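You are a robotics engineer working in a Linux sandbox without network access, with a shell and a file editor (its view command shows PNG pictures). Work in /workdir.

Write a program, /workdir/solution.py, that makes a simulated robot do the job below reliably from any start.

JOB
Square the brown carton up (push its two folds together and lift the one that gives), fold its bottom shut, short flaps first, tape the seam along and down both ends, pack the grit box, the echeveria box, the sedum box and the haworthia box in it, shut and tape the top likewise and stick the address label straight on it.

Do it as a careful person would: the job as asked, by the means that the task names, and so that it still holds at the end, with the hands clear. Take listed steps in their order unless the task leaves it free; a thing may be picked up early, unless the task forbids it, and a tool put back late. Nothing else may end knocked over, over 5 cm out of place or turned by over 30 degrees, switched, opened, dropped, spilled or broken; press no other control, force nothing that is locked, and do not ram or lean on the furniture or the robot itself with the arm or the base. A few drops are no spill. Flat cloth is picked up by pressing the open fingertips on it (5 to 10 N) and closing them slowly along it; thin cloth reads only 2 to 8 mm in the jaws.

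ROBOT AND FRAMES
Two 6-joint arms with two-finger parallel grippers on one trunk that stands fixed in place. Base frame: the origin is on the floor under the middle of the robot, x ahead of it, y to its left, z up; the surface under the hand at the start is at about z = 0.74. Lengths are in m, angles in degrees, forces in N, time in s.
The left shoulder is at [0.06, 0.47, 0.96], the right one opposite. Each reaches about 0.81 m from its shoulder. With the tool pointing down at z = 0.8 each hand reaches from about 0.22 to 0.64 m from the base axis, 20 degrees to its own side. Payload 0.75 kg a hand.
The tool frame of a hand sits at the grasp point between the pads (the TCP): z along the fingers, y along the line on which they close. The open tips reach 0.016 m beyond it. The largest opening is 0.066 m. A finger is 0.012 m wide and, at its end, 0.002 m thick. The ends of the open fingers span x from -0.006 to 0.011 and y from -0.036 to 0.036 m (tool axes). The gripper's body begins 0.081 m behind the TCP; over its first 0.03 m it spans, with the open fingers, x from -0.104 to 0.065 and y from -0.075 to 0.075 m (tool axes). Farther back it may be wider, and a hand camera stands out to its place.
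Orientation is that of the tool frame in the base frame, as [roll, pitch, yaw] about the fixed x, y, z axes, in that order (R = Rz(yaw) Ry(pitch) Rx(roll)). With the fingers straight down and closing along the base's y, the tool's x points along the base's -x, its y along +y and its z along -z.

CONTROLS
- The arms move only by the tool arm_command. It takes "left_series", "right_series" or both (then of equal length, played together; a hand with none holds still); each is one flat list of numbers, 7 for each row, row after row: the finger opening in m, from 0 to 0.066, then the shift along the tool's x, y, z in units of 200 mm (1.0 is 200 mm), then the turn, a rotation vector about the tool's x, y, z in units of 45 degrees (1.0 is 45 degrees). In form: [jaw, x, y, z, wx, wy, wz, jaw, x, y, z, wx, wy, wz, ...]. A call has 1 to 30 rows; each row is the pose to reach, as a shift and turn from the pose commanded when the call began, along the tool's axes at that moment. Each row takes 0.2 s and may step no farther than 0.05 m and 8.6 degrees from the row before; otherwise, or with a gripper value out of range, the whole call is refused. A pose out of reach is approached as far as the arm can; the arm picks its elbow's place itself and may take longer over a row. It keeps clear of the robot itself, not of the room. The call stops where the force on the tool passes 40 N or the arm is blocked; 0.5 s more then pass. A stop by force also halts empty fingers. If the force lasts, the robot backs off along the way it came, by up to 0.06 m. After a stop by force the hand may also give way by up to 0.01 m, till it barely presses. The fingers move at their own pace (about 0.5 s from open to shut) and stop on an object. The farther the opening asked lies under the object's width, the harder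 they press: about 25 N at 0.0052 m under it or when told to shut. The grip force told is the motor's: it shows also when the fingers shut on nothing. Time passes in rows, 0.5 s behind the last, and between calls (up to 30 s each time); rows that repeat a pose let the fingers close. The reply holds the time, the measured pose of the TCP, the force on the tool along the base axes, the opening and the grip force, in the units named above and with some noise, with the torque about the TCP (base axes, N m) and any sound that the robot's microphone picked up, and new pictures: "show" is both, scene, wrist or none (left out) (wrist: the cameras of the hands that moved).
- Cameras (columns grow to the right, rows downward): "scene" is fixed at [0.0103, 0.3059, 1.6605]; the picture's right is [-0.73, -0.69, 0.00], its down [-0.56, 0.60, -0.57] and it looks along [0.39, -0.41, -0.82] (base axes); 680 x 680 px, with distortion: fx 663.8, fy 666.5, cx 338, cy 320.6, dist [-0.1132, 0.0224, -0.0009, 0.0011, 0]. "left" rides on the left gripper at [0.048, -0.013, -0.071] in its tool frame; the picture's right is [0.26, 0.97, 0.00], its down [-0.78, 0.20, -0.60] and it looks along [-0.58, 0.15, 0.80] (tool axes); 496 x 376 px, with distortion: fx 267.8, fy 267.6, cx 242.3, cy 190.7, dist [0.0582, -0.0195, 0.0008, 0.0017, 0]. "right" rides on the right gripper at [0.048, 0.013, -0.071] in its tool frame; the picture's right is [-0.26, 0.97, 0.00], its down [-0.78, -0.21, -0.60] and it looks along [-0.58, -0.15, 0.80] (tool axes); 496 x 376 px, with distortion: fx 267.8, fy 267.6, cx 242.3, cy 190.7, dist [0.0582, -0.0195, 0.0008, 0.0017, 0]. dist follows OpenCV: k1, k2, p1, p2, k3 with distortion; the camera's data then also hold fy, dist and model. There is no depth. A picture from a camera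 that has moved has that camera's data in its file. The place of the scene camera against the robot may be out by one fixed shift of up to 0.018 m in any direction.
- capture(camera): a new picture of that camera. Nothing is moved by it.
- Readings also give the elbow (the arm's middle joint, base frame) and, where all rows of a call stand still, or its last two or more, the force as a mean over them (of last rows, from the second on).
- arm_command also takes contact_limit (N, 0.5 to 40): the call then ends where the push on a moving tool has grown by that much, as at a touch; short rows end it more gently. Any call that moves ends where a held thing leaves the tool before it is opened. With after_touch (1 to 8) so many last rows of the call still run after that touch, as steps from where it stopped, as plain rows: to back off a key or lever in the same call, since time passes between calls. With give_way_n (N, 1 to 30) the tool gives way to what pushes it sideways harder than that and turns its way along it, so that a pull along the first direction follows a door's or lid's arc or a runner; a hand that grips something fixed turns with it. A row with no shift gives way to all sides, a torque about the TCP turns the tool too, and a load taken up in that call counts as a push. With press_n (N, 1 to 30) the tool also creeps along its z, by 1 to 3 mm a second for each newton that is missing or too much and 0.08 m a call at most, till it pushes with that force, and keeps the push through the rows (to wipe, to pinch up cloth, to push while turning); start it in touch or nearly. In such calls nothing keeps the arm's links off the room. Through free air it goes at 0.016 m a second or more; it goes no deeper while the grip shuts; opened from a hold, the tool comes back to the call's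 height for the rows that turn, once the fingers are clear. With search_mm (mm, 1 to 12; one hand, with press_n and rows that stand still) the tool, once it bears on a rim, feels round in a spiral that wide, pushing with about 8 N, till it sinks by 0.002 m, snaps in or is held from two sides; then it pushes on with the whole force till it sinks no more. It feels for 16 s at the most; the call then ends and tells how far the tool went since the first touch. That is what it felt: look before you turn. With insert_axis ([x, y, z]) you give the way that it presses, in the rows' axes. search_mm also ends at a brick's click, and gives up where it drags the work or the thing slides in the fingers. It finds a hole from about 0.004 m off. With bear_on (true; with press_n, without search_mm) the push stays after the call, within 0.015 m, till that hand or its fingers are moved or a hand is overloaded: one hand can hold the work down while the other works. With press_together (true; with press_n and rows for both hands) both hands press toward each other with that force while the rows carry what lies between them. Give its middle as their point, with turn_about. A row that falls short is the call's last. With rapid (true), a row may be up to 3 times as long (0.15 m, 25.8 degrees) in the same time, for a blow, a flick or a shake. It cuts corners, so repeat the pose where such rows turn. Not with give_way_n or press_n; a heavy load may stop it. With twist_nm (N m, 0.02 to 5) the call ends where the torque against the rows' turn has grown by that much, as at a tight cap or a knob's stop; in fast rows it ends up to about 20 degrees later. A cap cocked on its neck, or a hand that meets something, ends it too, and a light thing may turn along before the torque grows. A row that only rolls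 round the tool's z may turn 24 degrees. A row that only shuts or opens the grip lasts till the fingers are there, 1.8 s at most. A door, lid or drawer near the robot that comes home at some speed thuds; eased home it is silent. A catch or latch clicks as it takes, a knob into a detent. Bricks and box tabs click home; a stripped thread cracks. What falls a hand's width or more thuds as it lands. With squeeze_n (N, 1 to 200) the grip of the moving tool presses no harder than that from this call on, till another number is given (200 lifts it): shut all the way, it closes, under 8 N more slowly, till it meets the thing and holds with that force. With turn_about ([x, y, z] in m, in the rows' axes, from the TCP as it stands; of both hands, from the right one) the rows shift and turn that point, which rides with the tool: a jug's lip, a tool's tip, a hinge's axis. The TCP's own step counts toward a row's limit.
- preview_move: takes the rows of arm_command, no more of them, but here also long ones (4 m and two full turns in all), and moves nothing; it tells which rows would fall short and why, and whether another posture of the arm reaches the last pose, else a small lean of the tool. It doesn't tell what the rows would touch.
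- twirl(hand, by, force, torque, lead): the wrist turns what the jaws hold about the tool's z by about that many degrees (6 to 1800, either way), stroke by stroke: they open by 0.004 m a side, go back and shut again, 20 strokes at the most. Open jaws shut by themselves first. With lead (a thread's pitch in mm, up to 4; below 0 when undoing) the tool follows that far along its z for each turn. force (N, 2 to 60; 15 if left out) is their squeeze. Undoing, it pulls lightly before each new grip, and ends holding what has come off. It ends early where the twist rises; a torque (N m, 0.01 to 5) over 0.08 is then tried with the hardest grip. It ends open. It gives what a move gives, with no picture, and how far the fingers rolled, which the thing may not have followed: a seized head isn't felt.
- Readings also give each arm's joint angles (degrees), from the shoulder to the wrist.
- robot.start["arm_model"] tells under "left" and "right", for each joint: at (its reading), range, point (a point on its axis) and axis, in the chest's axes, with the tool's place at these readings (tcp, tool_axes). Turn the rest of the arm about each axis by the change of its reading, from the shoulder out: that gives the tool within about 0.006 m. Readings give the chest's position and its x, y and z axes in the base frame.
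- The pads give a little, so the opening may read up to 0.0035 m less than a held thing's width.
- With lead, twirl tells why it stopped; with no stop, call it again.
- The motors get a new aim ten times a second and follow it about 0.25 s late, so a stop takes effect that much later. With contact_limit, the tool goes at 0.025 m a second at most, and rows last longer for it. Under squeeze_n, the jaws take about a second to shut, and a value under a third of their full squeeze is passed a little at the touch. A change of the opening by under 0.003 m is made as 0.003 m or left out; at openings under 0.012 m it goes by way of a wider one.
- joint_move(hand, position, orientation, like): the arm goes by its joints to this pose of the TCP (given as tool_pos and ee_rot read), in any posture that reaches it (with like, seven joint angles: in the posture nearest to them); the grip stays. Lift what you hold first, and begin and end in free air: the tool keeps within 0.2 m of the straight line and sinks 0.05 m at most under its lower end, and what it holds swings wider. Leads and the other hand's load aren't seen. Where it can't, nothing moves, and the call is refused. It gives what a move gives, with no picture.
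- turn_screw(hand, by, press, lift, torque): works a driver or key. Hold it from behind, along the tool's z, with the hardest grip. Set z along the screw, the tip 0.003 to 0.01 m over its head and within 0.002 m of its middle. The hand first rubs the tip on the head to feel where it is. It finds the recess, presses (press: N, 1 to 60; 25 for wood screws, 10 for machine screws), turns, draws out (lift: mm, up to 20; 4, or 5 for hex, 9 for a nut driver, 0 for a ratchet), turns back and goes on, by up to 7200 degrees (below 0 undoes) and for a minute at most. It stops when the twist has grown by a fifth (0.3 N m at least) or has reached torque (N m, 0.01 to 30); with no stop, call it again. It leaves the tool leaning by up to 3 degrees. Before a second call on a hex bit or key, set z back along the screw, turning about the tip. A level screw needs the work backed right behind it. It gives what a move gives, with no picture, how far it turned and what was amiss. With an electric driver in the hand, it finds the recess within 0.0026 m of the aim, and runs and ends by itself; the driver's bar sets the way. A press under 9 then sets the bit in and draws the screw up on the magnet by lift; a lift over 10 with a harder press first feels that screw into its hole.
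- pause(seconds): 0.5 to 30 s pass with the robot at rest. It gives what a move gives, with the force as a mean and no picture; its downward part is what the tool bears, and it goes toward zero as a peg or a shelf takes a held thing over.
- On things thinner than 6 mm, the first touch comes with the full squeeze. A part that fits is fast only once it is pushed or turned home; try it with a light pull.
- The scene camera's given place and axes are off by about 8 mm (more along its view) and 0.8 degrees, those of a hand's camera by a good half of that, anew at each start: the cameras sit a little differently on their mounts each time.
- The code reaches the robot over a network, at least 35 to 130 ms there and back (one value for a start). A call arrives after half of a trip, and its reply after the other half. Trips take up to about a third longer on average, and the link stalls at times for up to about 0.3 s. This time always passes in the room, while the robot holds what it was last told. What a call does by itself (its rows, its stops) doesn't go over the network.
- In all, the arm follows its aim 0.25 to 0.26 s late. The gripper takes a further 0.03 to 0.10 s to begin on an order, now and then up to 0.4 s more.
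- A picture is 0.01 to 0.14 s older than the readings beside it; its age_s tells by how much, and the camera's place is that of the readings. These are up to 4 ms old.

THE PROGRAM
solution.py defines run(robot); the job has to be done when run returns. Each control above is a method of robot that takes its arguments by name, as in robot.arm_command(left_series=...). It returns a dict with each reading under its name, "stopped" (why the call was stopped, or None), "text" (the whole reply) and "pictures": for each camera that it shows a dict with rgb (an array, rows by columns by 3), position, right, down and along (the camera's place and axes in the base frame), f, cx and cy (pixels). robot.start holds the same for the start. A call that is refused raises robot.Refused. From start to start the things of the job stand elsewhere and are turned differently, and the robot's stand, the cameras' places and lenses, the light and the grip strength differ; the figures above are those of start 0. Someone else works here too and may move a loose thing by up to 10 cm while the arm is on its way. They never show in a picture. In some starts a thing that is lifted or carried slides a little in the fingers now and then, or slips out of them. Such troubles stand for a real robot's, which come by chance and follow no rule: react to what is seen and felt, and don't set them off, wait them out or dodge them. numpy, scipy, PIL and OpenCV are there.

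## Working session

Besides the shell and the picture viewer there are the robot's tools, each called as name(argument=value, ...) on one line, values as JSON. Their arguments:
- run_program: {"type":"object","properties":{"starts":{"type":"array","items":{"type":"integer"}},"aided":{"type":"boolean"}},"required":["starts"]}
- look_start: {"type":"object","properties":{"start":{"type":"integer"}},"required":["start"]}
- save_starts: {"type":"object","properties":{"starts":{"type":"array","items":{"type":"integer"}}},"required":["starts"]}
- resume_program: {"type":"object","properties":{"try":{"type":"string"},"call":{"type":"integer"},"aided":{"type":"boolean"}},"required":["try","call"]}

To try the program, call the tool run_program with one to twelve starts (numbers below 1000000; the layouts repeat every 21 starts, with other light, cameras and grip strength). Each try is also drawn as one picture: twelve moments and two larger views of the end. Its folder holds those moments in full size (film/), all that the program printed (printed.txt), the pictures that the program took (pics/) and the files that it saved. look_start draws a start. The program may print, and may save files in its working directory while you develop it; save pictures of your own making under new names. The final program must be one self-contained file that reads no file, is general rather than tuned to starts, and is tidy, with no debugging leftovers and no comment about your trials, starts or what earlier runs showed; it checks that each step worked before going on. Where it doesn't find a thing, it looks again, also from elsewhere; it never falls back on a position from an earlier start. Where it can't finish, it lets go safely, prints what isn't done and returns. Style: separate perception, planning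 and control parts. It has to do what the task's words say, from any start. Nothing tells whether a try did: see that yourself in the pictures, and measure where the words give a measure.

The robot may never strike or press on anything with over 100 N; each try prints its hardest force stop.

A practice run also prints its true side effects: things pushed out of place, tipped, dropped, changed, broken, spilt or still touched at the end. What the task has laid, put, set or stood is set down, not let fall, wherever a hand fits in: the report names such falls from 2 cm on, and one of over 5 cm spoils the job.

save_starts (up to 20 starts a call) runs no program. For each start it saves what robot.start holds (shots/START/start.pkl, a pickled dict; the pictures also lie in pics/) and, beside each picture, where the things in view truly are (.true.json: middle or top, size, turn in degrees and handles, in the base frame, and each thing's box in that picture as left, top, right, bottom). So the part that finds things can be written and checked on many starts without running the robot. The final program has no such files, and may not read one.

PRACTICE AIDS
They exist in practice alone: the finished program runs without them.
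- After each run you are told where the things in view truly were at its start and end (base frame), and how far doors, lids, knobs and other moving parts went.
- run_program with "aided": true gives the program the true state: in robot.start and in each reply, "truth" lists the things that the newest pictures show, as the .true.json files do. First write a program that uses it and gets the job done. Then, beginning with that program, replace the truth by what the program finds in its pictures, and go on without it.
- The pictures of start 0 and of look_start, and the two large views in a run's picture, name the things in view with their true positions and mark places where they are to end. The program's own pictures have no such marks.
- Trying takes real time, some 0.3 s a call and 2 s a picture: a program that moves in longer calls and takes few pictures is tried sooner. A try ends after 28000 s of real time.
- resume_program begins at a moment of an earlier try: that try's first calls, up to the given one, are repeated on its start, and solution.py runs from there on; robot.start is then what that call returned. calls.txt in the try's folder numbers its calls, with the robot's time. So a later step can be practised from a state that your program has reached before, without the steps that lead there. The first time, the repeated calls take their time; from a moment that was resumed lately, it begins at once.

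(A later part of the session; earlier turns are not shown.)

```bash
cd /workdir; ls; wc -l src/*.py dev/*.py; cat go; cat tmp/e.py
```

```text
dev
go
pics
runs
shots
solution.py
src
start0
tmp
   25 src/0_head.py
  185 src/1_geometry.py
  205 src/2a_camera.py
    8 src/2b_things.py
  175 src/3a_body.py
  170 src/3b_plans.py
  203 src/4_control.py
  170 src/5_job.py
   76 dev/ba.py
   37 dev/base0.py
    6 dev/build.py
   26 dev/cam.py
   37 dev/cheat.py
   33 dev/collect.py
   12 dev/crop.py
   37 dev/dry.py
   49 dev/fitmodel.py
   62 dev/harness.py
    3 dev/hdr.py
   80 dev/kin.py
    4 dev/lib.py
   15 dev/mont.py
   80 dev/mot.py
   95 dev/old_ops.py
   36 dev/ops.py
   27 dev/plan_view.py
    5 dev/st.py
 1861 total
#!/bin/sh
cd /workdir && python3 dev/build.py dev/harness.py dev/cheat.py tmp/e.py && python3 dev/dry.py 2>&1 | tail -${1:-8}
def trial(robot):
    j = dev_load(robot, '040', 220)
    stage(j, 'tape_first2')
    if not DEV.dry: assert j.arms.opening('right') < 0.023
    stage(j, 'tape_second')
```

```bash
cd /workdir; cat src/0_head.py src/1_geometry.py src/2a_camera.py src/2b_things.py
```

```text
"""Erect a flat carton, tape its bottom, pack four boxes, tape its top and label it.

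Lengths are in m, angles in degrees, forces in N; places are in the base frame.
The file has five parts: geometry, perception, planning, control and the job.
"""
import itertools
import math
from dataclasses import dataclass, field, replace
from functools import lru_cache

import cv2
import numpy as np
from scipy.optimize import least_squares
from scipy.spatial.distance import cdist
from scipy.spatial.transform import Rotation

HANDS = ("left", "right")
OTHER = {"left": "right", "right": "left"}
TABLE = 0.74
OPEN = 0.066
TIP = 0.016


class Failure(Exception):
    """A step that could not be done."""
# ----------------------------------------------------------------------------
# Geometry and arm kinematics
# ----------------------------------------------------------------------------

def vec(*values):
    return np.array(values, float)


UP = vec(0, 0, 1)


def norm(v):
    return float(np.linalg.norm(v))


def unit(v):
    v = np.asarray(v, float)
    return v / np.linalg.norm(v, axis=-1, keepdims=True)


def sin(a):
    return math.sin(math.radians(a))


def cos(a):
    return math.cos(math.radians(a))


def wrap(a, period=360):
    return (a + period / 2) % period - period / 2


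def heading(v):
    return math.degrees(math.atan2(v[1], v[0]))


def rx(a):
    return np.array([[1, 0, 0], [0, cos(a), -sin(a)], [0, sin(a), cos(a)]])


def ry(a):
    return np.array([[cos(a), 0, sin(a)], [0, 1, 0], [-sin(a), 0, cos(a)]])


def rz(a):
    return np.array([[cos(a), -sin(a), 0], [sin(a), cos(a), 0], [0, 0, 1]])


def turn_of(R):
    return np.degrees(Rotation.from_matrix(R).as_rotvec())


def turned(v):
    return Rotation.from_rotvec(np.radians(v)).as_matrix()


def aim(yaw, lean, roll=0):
    """Tool pointing down, its tip leaned toward the azimuth `yaw`, rolled about itself."""
    return rz(yaw) @ ry(180 - lean) @ rz(roll)


def frame(z, y):
    """Axes with the given z, and y as near to the given y as can be."""
    z = unit(z)
    y = unit(y - z * np.dot(y, z))
    return np.column_stack([np.cross(y, z), y, z])


SIDE = {"left": -1, "right": 1}
SHOULDER = {"left": vec(0.06, 0.47, 0.96), "right": vec(0.06, -0.47, 0.96)}
UPPER_ARM, FOREARM, HAND, ARM_BEND = 0.30594, 0.3, 0.2, 11.31
JOINT_LOW = vec(-175, -104, 16, -175, -105, -175)
JOINT_HIGH = vec(175, 70, 178, 175, 126, 175)


def forward(hand, q):
    """TCP, tool axes, elbow and wrist for the six joint angles."""
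    side = SIDE[hand]
    base = rz(side * q[0])
    elbow = SHOULDER[hand] + base @ ry(q[1] + ARM_BEND)[:, 2] * UPPER_ARM
    fore = base @ ry(q[1] + q[2])
    wrist = elbow + fore[:, 2] * FOREARM
    R = fore @ rz(side * q[3]) @ ry(q[4]) @ rz(side * q[5])
    return wrist + R[:, 2] * HAND, R, elbow, wrist


def joint_axes(hand, q):
    """Direction of each joint's axis and a point on it."""
    side = SIDE[hand]
    _, R, elbow, wrist = forward(hand, q)
    base = rz(side * q[0])
    fore = base @ ry(q[1] + q[2])
    axes = [side * UP, base[:, 1], base[:, 1], side * fore[:, 2],
            (fore @ rz(side * q[3]))[:, 1], side * R[:, 2]]
    return np.array(axes), np.array([SHOULDER[hand]] * 2 + [elbow] + [wrist] * 3)


def inverse(hand, p, R, flipped=False):
    """Joint angles for a tool pose with either bend of the wrist; None if out of reach."""
    side = SIDE[hand]
    w = p - R[:, 2] * HAND - SHOULDER[hand]
    c = (w @ w - UPPER_ARM ** 2 - FOREARM ** 2) / (2 * UPPER_ARM * FOREARM)
    if c > 1:
        return None
    bend = math.acos(max(c, -1))
    lift = (math.atan2(math.hypot(w[0], w[1]), w[2])
            - math.atan2(FOREARM * math.sin(bend), UPPER_ARM + FOREARM * math.cos(bend)))
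    yaw, q2, q3 = heading(w), math.degrees(lift) - ARM_BEND, math.degrees(bend) + ARM_BEND
    M = (rz(yaw) @ ry(q2 + q3)).T @ R
    q4, q6 = heading(M[:, 2]), heading((-M[2, 0], M[2, 1]))
    q5 = math.degrees(math.acos(min(1, max(-1, M[2, 2]))))
    if flipped:
        q4, q5, q6 = wrap(q4 + 180), -q5, wrap(q6 + 180)
    return vec(side * yaw, q2, q3, side * q4, q5, side * q6)


def inverse_near(hand, p, R, near):
    """The joint angles that continue from `near` without a jump."""
    q = inverse(hand, p, R)
    if q is None:
        return None
    other = q * vec(1, 1, 1, 1, -1, 1) + vec(0, 0, 0, 180, 0, 180)
    return min((near + wrap(k - near) for k in (q, other)), key=lambda k: np.abs(k - near).sum())


def joint_margin(q):
    return -math.inf if q is None else float(min((q - JOINT_LOW).min(), (JOINT_HIGH - q).min()))


@dataclass
class Block:
    """A box in space: its middle, its axes and its three edge lengths."""
    centre: np.ndarray
    R: np.ndarray
    size: np.ndarray

    @property
    def yaw(self):
        return heading(self.R[:, 0])

    def at(self, *local):
        return self.centre + self.R @ vec(*local)

    def way(self, *local):
        return self.R @ vec(*local)

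    def corners(self):
        signs = np.array(list(itertools.product((-0.5, 0.5), repeat=3)))
        return self.centre + (signs * self.size) @ self.R.T

    def distance(self, points):
        """Signed distance of each point from the box."""
        d = np.abs((points - self.centre) @ self.R) - self.size / 2
        return np.linalg.norm(np.maximum(d, 0), axis=-1) + np.minimum(d.max(-1), 0)


@dataclass
class Goal:
    """A pose of the TCP, the opening of the fingers, and the force and torque to exert there."""
    p: np.ndarray
    R: np.ndarray
    jaw: float = None
    push: np.ndarray = field(default_factory=lambda: np.zeros(3))
    twist: np.ndarray = field(default_factory=lambda: np.zeros(3))

    def shifted(self, shift, **changes):
        """The goal moved into free air, where it pushes on nothing."""
        return replace(Goal(self.p + shift, self.R, self.jaw), **changes)

    @property
    def tip(self):
        return self.p + self.R[:, 2] * TIP


def tip_goal(tip, R, jaw=None, push=(0, 0, 0)):
    """The goal that puts the middle between the fingertips at `tip`."""
    return Goal(tip - R[:, 2] * TIP, R, jaw, vec(*push))


def touch_goal(point, normal, R, force=0.0, jaw=0.0):
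    """The goal where the fingertips bear on a face at `point`, against its normal."""
    across = R.T @ normal
    corner = vec(0.0025 - 0.006 * np.clip(4 * across[0], -1, 1),
                 0 if jaw else -0.002 * np.clip(4 * across[1], -1, 1), TIP)
    return Goal(point - R @ corner, R, jaw, -force * normal)
# ----------------------------------------------------------------------------
# Perception: cameras and self-calibration
# ----------------------------------------------------------------------------

class View:
    """One picture with its lens and its place; `p` and `R` hold the calibrated place."""

    def __init__(self, name, picture, joints=None):
        self.name, self.joints, self.rgb = name, joints, np.asarray(picture["rgb"])
        u, _, vt = np.linalg.svd(np.array([picture[k] for k in ("right", "down", "along")], float))
        self.told = np.array(picture["position"], float), u @ vt
        self.p, self.R = self.told
        self.K = np.array([[picture["f"], 0, picture["cx"]],
                           [0, picture.get("fy", picture["f"]), picture["cy"]], [0, 0, 1.0]])
        self.dist = np.array(picture.get("dist", [0] * 5), float)
        self.free = np.ones(self.rgb.shape[:2], bool)

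    def project(self, points):
        local = (np.asarray(points, float) - self.p) @ self.R.T
        x, y = np.moveaxis(local[..., :2] / np.maximum(local[..., 2:], 1e-4), -1, 0)
        k1, k2, p1, p2, k3 = self.dist
        r2 = np.minimum(x * x + y * y, 2.5)
        gain = 1 + r2 * (k1 + r2 * (k2 + r2 * k3))
        u = x * gain + 2 * p1 * x * y + p2 * (r2 + 2 * x * x)
        v = y * gain + p1 * (r2 + 2 * y * y) + 2 * p2 * x * y
        return np.stack([self.K[0, 0] * u + self.K[0, 2], self.K[1, 1] * v + self.K[1, 2]], -1)

    def bearings(self, pixels):
        """Unit rays in the camera's axes."""
        pixels = np.asarray(pixels, float)
        flat = cv2.undistortPoints(pixels.reshape(-1, 1, 2), self.K, self.dist).reshape(-1, 2)
        return unit(np.c_[flat, np.ones(len(flat))]).reshape(pixels.shape[:-1] + (3,))

    def on_plane(self, pixels, z):
        rays = self.bearings(pixels) @ self.R
        return self.p + rays * ((z - self.p[2]) / rays[..., 2])[..., None]

    def sees(self, pixels):
        """Whether these pixels lie in the picture and are not hidden by the robot."""
        rows, columns = self.free.shape
        u, v = pixels[..., 0], pixels[..., 1]
        inside = (u > 1) & (u < columns - 2) & (v > 1) & (v < rows - 2)
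        return inside & self.free[np.clip(v, 0, rows - 1).round().astype(int),
                                  np.clip(u, 0, columns - 1).round().astype(int)]

    def sample(self, pixels, image=None):
        """Interpolated values of the picture at a two-dimensional array of pixels."""
        pixels = np.clip(pixels, -1e4, 1e4).astype(np.float32)
        return cv2.remap(self.rgb if image is None else image, pixels[..., 0], pixels[..., 1],
                         cv2.INTER_LINEAR, borderMode=cv2.BORDER_REPLICATE)


class Calibration:
    """The offsets of the joint readings and of the cameras' mounts.

    They are found by a bundle adjustment over features that several pictures share.
    """
    SLOTS = {"left": slice(6, 12), "right": slice(18, 24), "scene": slice(24, 30)}
    JOINTS = {"left": slice(0, 6), "right": slice(12, 18)}
    SPREAD = np.r_[np.tile([1.0, 0.3, 0.3, 3, 3, 3, 0.004, 0.004, 0.004, 0.25, 0.25, 0.25], 2),
                   [0.012] * 3, [0.8] * 3]

    def __init__(self):
        self.x = np.zeros(30)
        self.covariance = np.diag(self.SPREAD ** 2)
        self.landmarks = np.zeros((0, 3))

    def offsets(self, hand):
        return self.x[self.JOINTS[hand]]

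    def place(self, view):
        """Give the view its true place; returns how that place varies with the unknowns."""
        p, R = view.told
        axes = np.eye(3)
        slope = np.zeros((6, 30))
        if view.name != "scene":
            q = view.joints + self.offsets(view.name)
            tcp_told, axes_told = forward(view.name, view.joints)[:2]
            tcp, axes = forward(view.name, q)[:2]
            change = axes @ axes_told.T
            p, R = tcp + change @ (p - tcp_told), R @ change.T
            directions, points = joint_axes(view.name, q)
            slope[:, self.JOINTS[view.name]] = np.radians(
                np.c_[np.cross(directions, p - points), directions].T)
        mount = self.x[self.SLOTS[view.name]]
        view.p, view.R = p + axes @ mount[:3], R @ turned(axes @ mount[3:]).T
        slope[:, self.SLOTS[view.name]] = np.kron(np.diag([1, math.radians(1)]), axes)
        return slope

    def tool_spread(self, hand, q):
        """Standard error of the TCP's place at these joint angles."""
        directions, points = joint_axes(hand, q)
        slope = np.radians(np.cross(directions, forward(hand, q)[0] - points)).T
        block = self.covariance[self.JOINTS[hand], self.JOINTS[hand]]
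        return math.sqrt(np.trace(slope @ block @ slope.T))

    def solve(self, views):
        marks = [find_features(view) for view in views]
        pairs = {(a, b): match_features(marks[a][1], marks[b][1])
                 for a in range(len(views)) for b in range(a)}
        for tolerance in (0.06, 0.01, 0.003):
            for view in views:
                self.place(view)
            tracks = link_features(views, marks, pairs, tolerance)
            if len(tracks) < 30:
                return
            self.adjust(views, marks, tracks, coarse=tolerance > 0.005)

    def adjust(self, views, marks, tracks, coarse):
        seen_by = np.array([v for track in tracks for v, _ in track])
        point_of = np.array([k for k, track in enumerate(tracks) for _ in track])
        bearings = np.array([marks[v][0][i] for track in tracks for v, i in track])
        across = unit(np.cross(bearings, [0, 1, 0]))
        focal = np.array([views[v].K[0, 0] for v in seen_by])
        gauge = np.stack([across, np.cross(bearings, across)], 1) * focal[:, None, None]

        def per_point(values):
            total = np.zeros((len(tracks),) + values.shape[1:])
            np.add.at(total, point_of, values)
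            return total

        points = None
        for step in range(14):
            slopes = np.array([self.place(view) for view in views])[seen_by]
            origins = np.array([view.p for view in views])[seen_by]
            planes = gauge @ np.array([view.R for view in views])[seen_by]
            if points is None:
                normal = planes.transpose(0, 2, 1) @ planes
                points = np.linalg.solve(per_point(normal) + np.eye(3),
                                         per_point(normal @ origins[..., None]))[..., 0]
            rays = points[point_of] - origins
            depth = np.linalg.norm(rays, axis=1)[:, None, None]
            rays = unit(rays)[:, None, :]
            error = (planes * rays).sum(2, keepdims=True)
            miss = np.linalg.norm(error[..., 0], axis=1)
            weight = 1 / (1 + (miss / max(0.8, 30 * coarse * 0.6 ** step)) ** 2)[:, None, None]
            by_point = (planes - error * rays) / depth
            by_unknown = np.concatenate([-by_point, np.cross(planes, rays)], 2) @ slopes
            wp, wu = ((j * weight).transpose(0, 2, 1) for j in (by_point, by_unknown))
            soft = np.linalg.inv(per_point(wp @ by_point) + 100 * np.eye(3))
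            link, pull = per_point(wu @ by_point), per_point(wp @ error)
            self.covariance = np.linalg.inv(
                (wu @ by_unknown).sum(0) - (link @ soft @ link.transpose(0, 2, 1)).sum(0)
                + np.diag(self.SPREAD ** -2))
            change = -self.covariance @ (((wu @ error).sum(0) - (link @ soft @ pull).sum(0))[:, 0]
                                         + self.x / self.SPREAD ** 2)
            self.x = self.x + change
            points = points - (soft @ (pull + link.transpose(0, 2, 1) @ change[:, None]))[..., 0]
        sure = (per_point(1.0 * (miss < 1)) >= 3) & (np.trace(soft, axis1=1, axis2=2) < 0.004 ** 2)
        self.landmarks = points[sure]
        for view in views:
            self.place(view)


def find_features(view):
    """Bearings and descriptors of the picture's SIFT features."""
    sift = cv2.SIFT_create(contrastThreshold=0.015, enable_precise_upscale=True)
    keys, looks = sift.detectAndCompute(cv2.cvtColor(view.rgb, cv2.COLOR_RGB2GRAY),
                                        view.free.astype(np.uint8))
    if len(keys) < 2:
        return np.zeros((0, 3)), np.zeros((0, 128))
    return (view.bearings([key.pt for key in keys]),
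            np.sqrt(looks / (looks.sum(1, keepdims=True) + 1e-9)))


def match_features(a, b):
    if min(len(a), len(b)) < 2:
        return np.zeros(0, int), np.zeros(0, int)
    likeness = a @ b.T
    mine, best = np.arange(len(a)), likeness.argmax(1)
    apart = np.sqrt(np.maximum(2 - 2 * np.partition(likeness, -2, axis=1)[:, -2:], 0))
    good = (likeness.argmax(0)[best] == mine) & (apart[:, 1] < 0.8 * apart[:, 0])
    return mine[good], best[good]


def link_features(views, marks, pairs, tolerance):
    """Chain the matches whose rays meet in the room into tracks of (view, feature)."""
    parent = {}

    def root(key):
        while parent.setdefault(key, key) != key:
            key = parent[key]
        return key

    for (a, b), (i, j) in pairs.items():
        ray_a, ray_b = marks[a][0][i] @ views[a].R, marks[b][0][j] @ views[b].R
        base = views[b].p - views[a].p
        c = (ray_a * ray_b).sum(1)
        s = (ray_a @ base - c * (ray_b @ base)) / np.maximum(1 - c * c, 1e-9)
        t = s * c - ray_b @ base
        gap = np.linalg.norm(ray_a * s[:, None] - base - ray_b * t[:, None], axis=1)
        good = (np.minimum(s, t) > 0.08) & (np.maximum(s, t) < 2) & (gap < tolerance * (s + t))
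        i, j = i[good], j[good]
        if tolerance > 0.02 and len(i) >= 10:
            flat = [m[:, :2] / m[:, 2:] for m in (marks[a][0][i], marks[b][0][j])]
            fits = cv2.findEssentialMat(*flat, np.eye(3), cv2.RANSAC, 0.999, 0.004)[1]
            fits = np.zeros(len(i), bool) if fits is None else fits.ravel() > 0
            i, j = i[fits], j[fits]
        if len(i) >= (10 if tolerance > 0.02 else 4):
            for x, y in zip(i, j):
                parent[root((a, x))] = root((b, y))
    tracks = {}
    for key in list(parent):
        tracks.setdefault(root(key), []).append(key)
    return [t for t in tracks.values() if len({v for v, _ in t}) > 0.8 * len(t)]
# ----------------------------------------------------------------------------
# Perception: the things of the job
# ----------------------------------------------------------------------------

LENGTH, WIDTH, HEIGHT, FLAP, CARD = 0.22, 0.15, 0.096, 0.075, 0.0035
BOX_SIZES = {"grit": vec(0.075, 0.045, 0.032), "echeveria": vec(0.085, 0.05, 0.04),
             "sedum": vec(0.085, 0.05, 0.04), "haworthia": vec(0.085, 0.05, 0.04)}
ROLLER = vec(0.1415, -0.0505, 0)
```

```bash
cd /workdir; cat src/3a_body.py src/3b_plans.py
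```

```text
# ----------------------------------------------------------------------------
# Planning: the robot's shape, clearances and postures
# ----------------------------------------------------------------------------

def finger_points(jaw, side, depths=(0, 0.015, 0.035, 0.055, 0.075, 0.095)):
    """Points on the edges of one wedge-shaped finger, in the tool's axes."""
    return np.array([(0.0025 + sx * (0.006 + 0.305 * min(d, 0.075)),
                      side * (jaw / 2 + across), TIP - d)
                     for d in depths for sx in (-1, 1)
                     for across in (0.07 * d, 0.002 + 0.384 * min(d, 0.08))])


def grid_points(xs, ys, zs):
    return np.array(list(itertools.product(xs, ys, zs)), float)


RAIL = grid_points((-0.035, 0.015), np.linspace(-0.072, 0.072, 7), (-0.081, -0.115))
HOUSING = np.array([(x, y, z) for x, z in ((-0.064, -0.113), (-0.083, -0.104), (-0.102, -0.095),
                                           (-0.118, -0.122), (-0.08, -0.145))
                    for y in (-0.022, 0, 0.022)])
LENS = grid_points((0.04, 0.066), (-0.024, 0.024), (-0.078, -0.1))


PLATFORM = Block(vec(-0.12, 0, 0.8), np.eye(3), vec(0.6, 1.24, 0.066))
SWEEP = np.radians(vec(0.55, 0.55, 0.45, 0.18, 0.22, 0.08))


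@lru_cache
def gripper_points(jaw):
    return np.vstack([finger_points(jaw, -1), finger_points(jaw, 1), RAIL, HOUSING, LENS])


def body_spheres(hand, q, jaw):
    """Centres and radii of spheres that outline an arm and its gripper."""
    tcp, R, elbow, wrist = forward(hand, q)
    hard = gripper_points(round(jaw, 3))
    links = np.vstack([np.linspace(tcp - 0.135 * R[:, 2], wrist, 3),
                       np.linspace(wrist, elbow, 8)[1:],
                       np.linspace(elbow, SHOULDER[hand], 6)[1:-1]])
    return (np.vstack([tcp + hard @ R.T, links]),
            np.r_[np.zeros(len(hard)), np.full(len(links), 0.04)])


class Room:
    """What one arm has to keep clear of: blocks, the table and the spheres of the other arm."""

    def __init__(self, blocks, spheres=None):
        blocks = [PLATFORM, *blocks]
        self.centres = np.array([block.centre for block in blocks])[:, None]
        self.axes = np.array([block.R for block in blocks])
        self.halves = np.array([block.size for block in blocks])[:, None] / 2
        self.spheres = spheres

    def gap(self, points, radii, table=True):
        d = np.abs((points - self.centres) @ self.axes) - self.halves
        gaps = (np.linalg.norm(np.maximum(d, 0), axis=-1) + np.minimum(d.max(-1), 0)).min(0)
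        if table:
            gaps = np.minimum(gaps, points[:, 2] - TABLE)
        if self.spheres is not None:
            gaps = np.minimum(gaps, (cdist(points, self.spheres[0]) - self.spheres[1]).min(1) - 0.015)
        return float((gaps - radii).min())


def follow(hand, goals, flipped):
    """Joint angles along the goals, beginning with the given bend of the wrist; None if the
    arm cannot follow them."""
    path = [inverse(hand, goals[0].p, goals[0].R, flipped)]
    for goal in densified(goals)[1:]:
        if path[-1] is None:
            return None
        path.append(inverse_near(hand, goal.p, goal.R, path[-1]))
    return None if path[-1] is None else np.array(path)


def ease(path):
    """How comfortable a joint path is: degrees left to the limits and to the straight wrist."""
    if path is None:
        return -math.inf
    return min(min(joint_margin(q) for q in path) - 5, np.abs(path[:, 4]).min() - 6)


def best_posture(hand, goals):
    """The first joint angles of the easier way to follow the goals, and its ease."""
    paths = [follow(hand, goals, flipped) for flipped in (False, True)]
    path = max(paths, key=lambda path: min(ease(path), 20))
    return (None if path is None else path[0]), ease(path)


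def steps_between(a, b, shift, turn):
    return max(1, math.ceil(norm(b.p - a.p) / shift - 1e-6),
               math.ceil(norm(turn_of(a.R.T @ b.R)) / turn - 1e-6))


def between(a, b, count):
    """`count` evenly spaced goals from just after a up to b."""
    turn = turn_of(a.R.T @ b.R)
    return [Goal(a.p + (b.p - a.p) * t, a.R @ turned(turn * t), b.jaw,
                 a.push + (b.push - a.push) * t, a.twist + (b.twist - a.twist) * t)
            for t in np.arange(1, count + 1) / count]


def densified(goals, shift=0.03, turn=10):
    out = [goals[0]]
    for a, b in zip(goals, goals[1:]):
        out += between(a, b, steps_between(a, b, shift, turn))
    return out


def find_way(start, end, gap, margin=0.025):
    """Joint angles that lead from start to end in straight legs, with `gap(q)` over the margin
    but for the ends; None if none are found. Two random trees grow toward each other."""
    ends = [(q, gap(q) - 0.002) for q in (start, end)]
    rng = np.random.default_rng(0)

    def is_free(a, b):
        for q in np.linspace(a, b, 2 + int(np.abs((b - a) * SWEEP).sum() / 0.02))[:0:-1]:
            if gap(q) < min(margin, *(g + 0.1 * np.abs((q - e) * SWEEP).sum() for e, g in ends)):
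                return False
        return True

    def grow(tree, target):
        nodes = np.array([branch[-1] for branch in tree])
        branch = tree[int(np.abs((nodes - target) * SWEEP).sum(1).argmin())]
        for q in np.linspace(branch[-1], target,
                             2 + int(np.abs((target - branch[-1]) * SWEEP).sum() / 0.12))[1:]:
            if not is_free(branch[-1], q):
                return branch, False
            branch = branch + [q]
            tree.append(branch)
        return branch, True

    if is_free(start, end):
        return [end]
    trees = [[[start]], [[end]]]
    for attempt in range(400):
        k = attempt % 2
        target = (start + (end - start) * rng.random() - vec(0, 15, 0, 0, 0, 0)
                  + rng.normal(size=6) * vec(15, 20, 20, 20, 20, 20) * (1 + attempt / 150))
        mine, _ = grow(trees[k], np.clip(target, JOINT_LOW + 6, JOINT_HIGH - 6))
        other, met = grow(trees[1 - k], mine[-1])
        if met:
            way, legs = (mine + other[-2::-1])[::1 - 2 * k], []
            while len(way) > 1:
                way = way[next((i for i in range(len(way) - 1, 1, -1) if is_free(way[0], way[i])),
                               1):]
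                legs.append(way[0])
            return legs
    return None


def hide_robot(view, q, jaw):
    """Mark the pixels of a view that the arms cover."""
    covered = np.zeros(view.free.shape, np.uint8)

    def cover(points):
        local = (points - view.p) @ view.R.T
        shown = local[:, 2] > np.maximum(0.004, 0.62 * np.hypot(local[:, 0], local[:, 1]))
        if shown.sum() > 2:
            cv2.fillConvexPoly(covered, cv2.convexHull(view.project(points[shown]).astype(int)), 1)

    ball = unit(grid_points((-1, 0.01, 1), (-1, 0.01, 1), (-1, 0.01, 1)))
    for hand in HANDS:
        tcp, R, elbow, wrist = forward(hand, q[hand])
        parts = []
        for side in (-1, 1):
            edges = finger_points(jaw[hand], side, np.linspace(0, 0.095, 20)).reshape(-1, 4, 3)
            parts.append(np.linspace(edges[:, :, None], edges[:, None], 8).reshape(-1, 3))
        if hand != view.name:
            parts += [RAIL, HOUSING, LENS]
            for a, b, radius in ((tcp - 0.125 * R[:, 2], wrist, 0.045), (wrist, elbow, 0.045),
                                 (elbow, SHOULDER[hand], 0.055)):
                cover((np.linspace(a, b, 6)[:, None] + radius * ball).reshape(-1, 3))
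        for part in parts:
            cover(tcp + part @ R.T)
    view.free = cv2.dilate(covered, np.ones((7, 7) if view.name == "scene" else (15, 15))) == 0
# ----------------------------------------------------------------------------
# Planning: the hands' ways through each step
# ----------------------------------------------------------------------------

SURVEY = {
    "left": [(50, 40, 60, -20, 110, 45), (50, 35, 65, -25, 45, 90), (50, 30, 85, -75, 25, 30),
             (70, -5, 115, -55, 65, -45), (75, 25, 95, -70, 90, -115), (35, 25, 65, -15, 95, -95),
             (-15, -20, 150, -110, -70, -155), (50, -15, 140, 0, 20, 90),
             (55, 35, 70, 140, -45, 95)],
    "right": [(65, 35, 55, -10, 90, 0), (60, 45, 55, -60, 85, 30), (35, 45, 65, 70, 60, 50),
              (60, 40, 55, 120, -75, 50), (25, -10, 145, 145, 20, -20), (-20, 15, 95, 75, 75, 0),
              (20, 5, 105, -15, 25, 5), (65, 0, 125, -125, 20, -70), (40, 40, 55, -145, -55, 140)]}
PARKED = {"left": vec(-5, -20, 105, 0, 85, -5), "right": vec(-5, -20, 105, 0, 85, -5)}
BOARD = Block(vec(0.87, -0.2, 0.87), np.eye(3), vec(0.32, 0.9, 0.3))
SQUARING_PLACE = Block(vec(0.43, -0.15, TABLE), rz(-90), np.zeros(3))
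WORK_PLACE = Block(vec(0.405, -0.155, TABLE), rz(-48), np.zeros(3))
END = {"left": -1, "right": 1}


def viewpoint(target, azimuth, dip, distance):
    """A pose that shows the target to the hand's camera, beyond the fingertips."""
    R = aim(azimuth, 44 - dip)
    return Goal(target - distance * aim(azimuth, 90 - dip)[:, 2] - R @ vec(0.048, 0, -0.071), R)


def easiest(hand, ways):
    return max(ways, key=lambda way: best_posture(hand, way)[1])


def fold_stop(flat, force=0.0):
    """The left fingertips on the table, as a stop for the flat carton's left fold."""
    return tip_goal(flat.at(-0.119, 0, 0.001), aim(flat.yaw, 35, -90), 0.0,
                    0.8 * force * flat.R[:, 0] - 9 * UP)


def fold_pusher(flat, x, z, force, lean=8, down=0):
    return tip_goal(flat.at(x, 0, z), aim(flat.yaw + 180, lean, 90), 0.0,
                    -force * flat.R[:, 0] - down * UP)


def fold_lifter(flat, angle):
    """The right fingers leading the right fold round its arc, and the force that this takes."""
    force = np.interp(angle, (6, 15, 25, 40, 55), (22, 16, 10, 5, 3))
    lean = np.interp(angle, (78, 90), (8, -24))
    low = np.interp(angle, (6, 60, 78), (0.003, 0.004, 0.022))
    overhang = 21 - lean
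    return fold_pusher(flat, 0.114 + 0.147 * cos(angle) + low * sin(overhang),
                       0.002 + 0.147 * sin(angle) - low * cos(overhang), force, lean), force


def standing_ways(tube, place):
    """The ways into the lying carton's near mouth, and on to stand it with that mouth up.
    `tube` has its z out of that mouth and its y upward."""
    turn = wrap(place.yaw - tube.yaw)

    def pinch(tube, roll, jaw, back=0.0, tilt=0):
        return tip_goal(tube.at(0, WIDTH / 2, HEIGHT / 2 - 0.017 + back),
                        tube.R @ rx(-tilt) @ aim(0, 0, roll), jaw)

    def on_the_way(t, lift):
        moved = Block(tube.centre + (place.centre - tube.centre) * t,
                      rz(turn * t) @ tube.R @ rx(-90 * t), tube.size)
        moved.centre[2] += TABLE + lift - moved.corners()[:, 2].min()
        return moved

    def ways(roll):
        return ([pinch(tube, roll, 0.05, 0.105, 25).shifted(0.08 * UP),
                 pinch(tube, roll, 0.05, 0.105, 25), pinch(tube, roll, 0.05, 0.05, 15),
                 pinch(tube, roll, 0.03, 0.02), pinch(tube, roll, 0.03)],
                [pinch(on_the_way(t, 0.015), roll, 0.0) for t in np.linspace(0, 1, 13)]
                + [pinch(on_the_way(1, 0), roll, 0.0)])

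    enter, carry = max(map(ways, (0, 180)), key=lambda w: best_posture("right", w[0] + w[1])[1])
    down = carry[-1]
    leave = [Goal(down.p + UP * rise, turned(place.R[:, 1] * lean) @ down.R, 0.03)
             for rise, lean in ((0.02, 0), (0.105, 15))]
    return enter, carry, leave


def short_flap_way(rim, hand):
    """From outside a short flap, with it far into the carton, and back out."""
    end = END[hand]

    def at(angle, roll, away=0.0):
        reach = np.interp(angle, (0, 80), (0.062, 0.04))
        normal = rim.way(end * cos(angle), 0, sin(angle))
        point = rim.at(end * (0.1065 - reach * sin(angle)), 0, reach * cos(angle))
        return touch_goal(point + normal * (CARD + away), normal,
                          aim(rim.yaw + 90 + 90 * end, np.interp(angle, (45, 110), (35, 18)), roll),
                          0 if away else np.interp(angle, (0, 45), (0, 6)))

    def way(roll):
        return ([at(0, roll, 0.025).shifted(rim.way(0.04 * end, 0, 0.04)), at(0, roll, 0.025)]
                + [at(angle, roll) for angle in np.linspace(0, 135, 10)]
                + [at(75, roll, 0.01), at(60, roll, 0.02),
                   at(60, roll, 0.02).shifted(rim.way(0.06 * end, 0, 0.05))])

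    return easiest(hand, map(way, (90, -90)))


def wedge_way(rim):
    """The open right fingers going down between the short flaps, to keep both under the rim."""
    def way(twist):
        down = touch_goal(rim.at(0, -0.032, -0.018), UP, aim(rim.yaw - 90 + twist, 0), 0, OPEN)
        return [down.shifted(0.115 * UP), down.shifted(0.04 * UP), down]

    return easiest("right", map(way, (-20, 20)))


def flap_pinch(rim, angle, jaw, back=0.0):
    """The left fingers round the far long flap's end, with that flap at the given angle."""
    R = rim.R @ rx(angle)
    goal = tip_goal(rim.at(0, WIDTH / 2 - CARD / 2, 0) + R @ vec(-0.088 - back, 0, 0.052),
                    R @ aim(0, 75), jaw)
    return goal if jaw else replace(goal, push=-3 * UP, twist=rim.way(min(angle / 130, 0.3), 0, 0))


def against(pinch, pusher):
    """The pinch, bracing the carton against the other hand's level push."""
    force = -pusher.push * vec(1, 1, 0)
    return replace(pinch, push=pinch.push + force,
                   twist=pinch.twist + np.cross(pusher.tip - pinch.tip, force) * UP)


def near_flap_way(rim):
    """From outside the near long flap, with it down flat, and back out."""
    def at(angle, roll, away=0.0):
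        reach = np.interp(angle, (0, 90), (0.062, 0.05))
        normal = rim.way(0, -cos(angle), sin(angle))
        point = rim.at(np.interp(angle, (45, 80), (-0.035, 0.035)),
                       reach * sin(angle) - WIDTH / 2 + CARD, reach * cos(angle))
        return touch_goal(point + normal * (CARD + away), normal, aim(rim.yaw + 90, 25, roll),
                          0 if away else np.interp(angle, (0, 25), (0, 5)))

    return ([at(0, 90, 0.04).shifted(0.07 * UP), at(0, 90, 0.04)]
            + [at(angle, 90) for angle in np.linspace(0, 90, 9)]
            + [at(90, 90).shifted(rim.way(0.02, -0.03, 0.06))])


def seam_press_way(rim):
    """The open left fingers laying both long flaps flat, near the left end."""
    down = touch_goal(rim.at(-0.065, 0, CARD), UP, aim(rim.yaw, 45), 12, OPEN)
    return [down.shifted(rim.way(0, 0.02, 0.1)), down.shifted(rim.way(0, 0.02, 0.06)),
            down.shifted(0.01 * UP, push=-4 * UP), down]


def steady_way(rim):
    """The left fingers bearing on the far long flap, clear of the gun's way."""
    down = touch_goal(rim.at(-0.05, 0.052, CARD), UP, aim(rim.yaw - 48, 55), 15)
    return [down.shifted(0.03 * UP), down.shifted(0.01 * UP), down]


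def gun_grip(gun):
    return Goal(gun.at(-0.046, -0.017, -0.002), aim(gun.yaw, 48, 180), 0.045)


def gun_goal(held, rim, x, z, pitch, push=(0, 0)):
    """The goal that puts the roller at x and z from the rim's middle. `held` is the roller's
    place and the gun's axes in the tool; a positive pitch leans the handle to the left end."""
    R = rim.R @ ry(-pitch) @ frame(vec(0, -1, 0), vec(1, 0, 0)) @ held.R.T
    return Goal(rim.at(x, 0, z) - R @ held.centre, R, 0.0, rim.way(push[0], 0, push[1]))


def gun_way(held, rim, *stations):
    """Goals through stations of (x, z, pitch, push along x, push along z)."""
    stations = np.array([station + (0,) * (5 - len(station)) for station in stations], float)
    rows = [stations[0]]
    for a, b in zip(stations, stations[1:]):
        rows += list(np.linspace(a, b, 2 + int(abs(b[2] - a[2]) / 7))[1:])
    return [gun_goal(held, rim, *row[:3], row[3:]) for row in rows]
```

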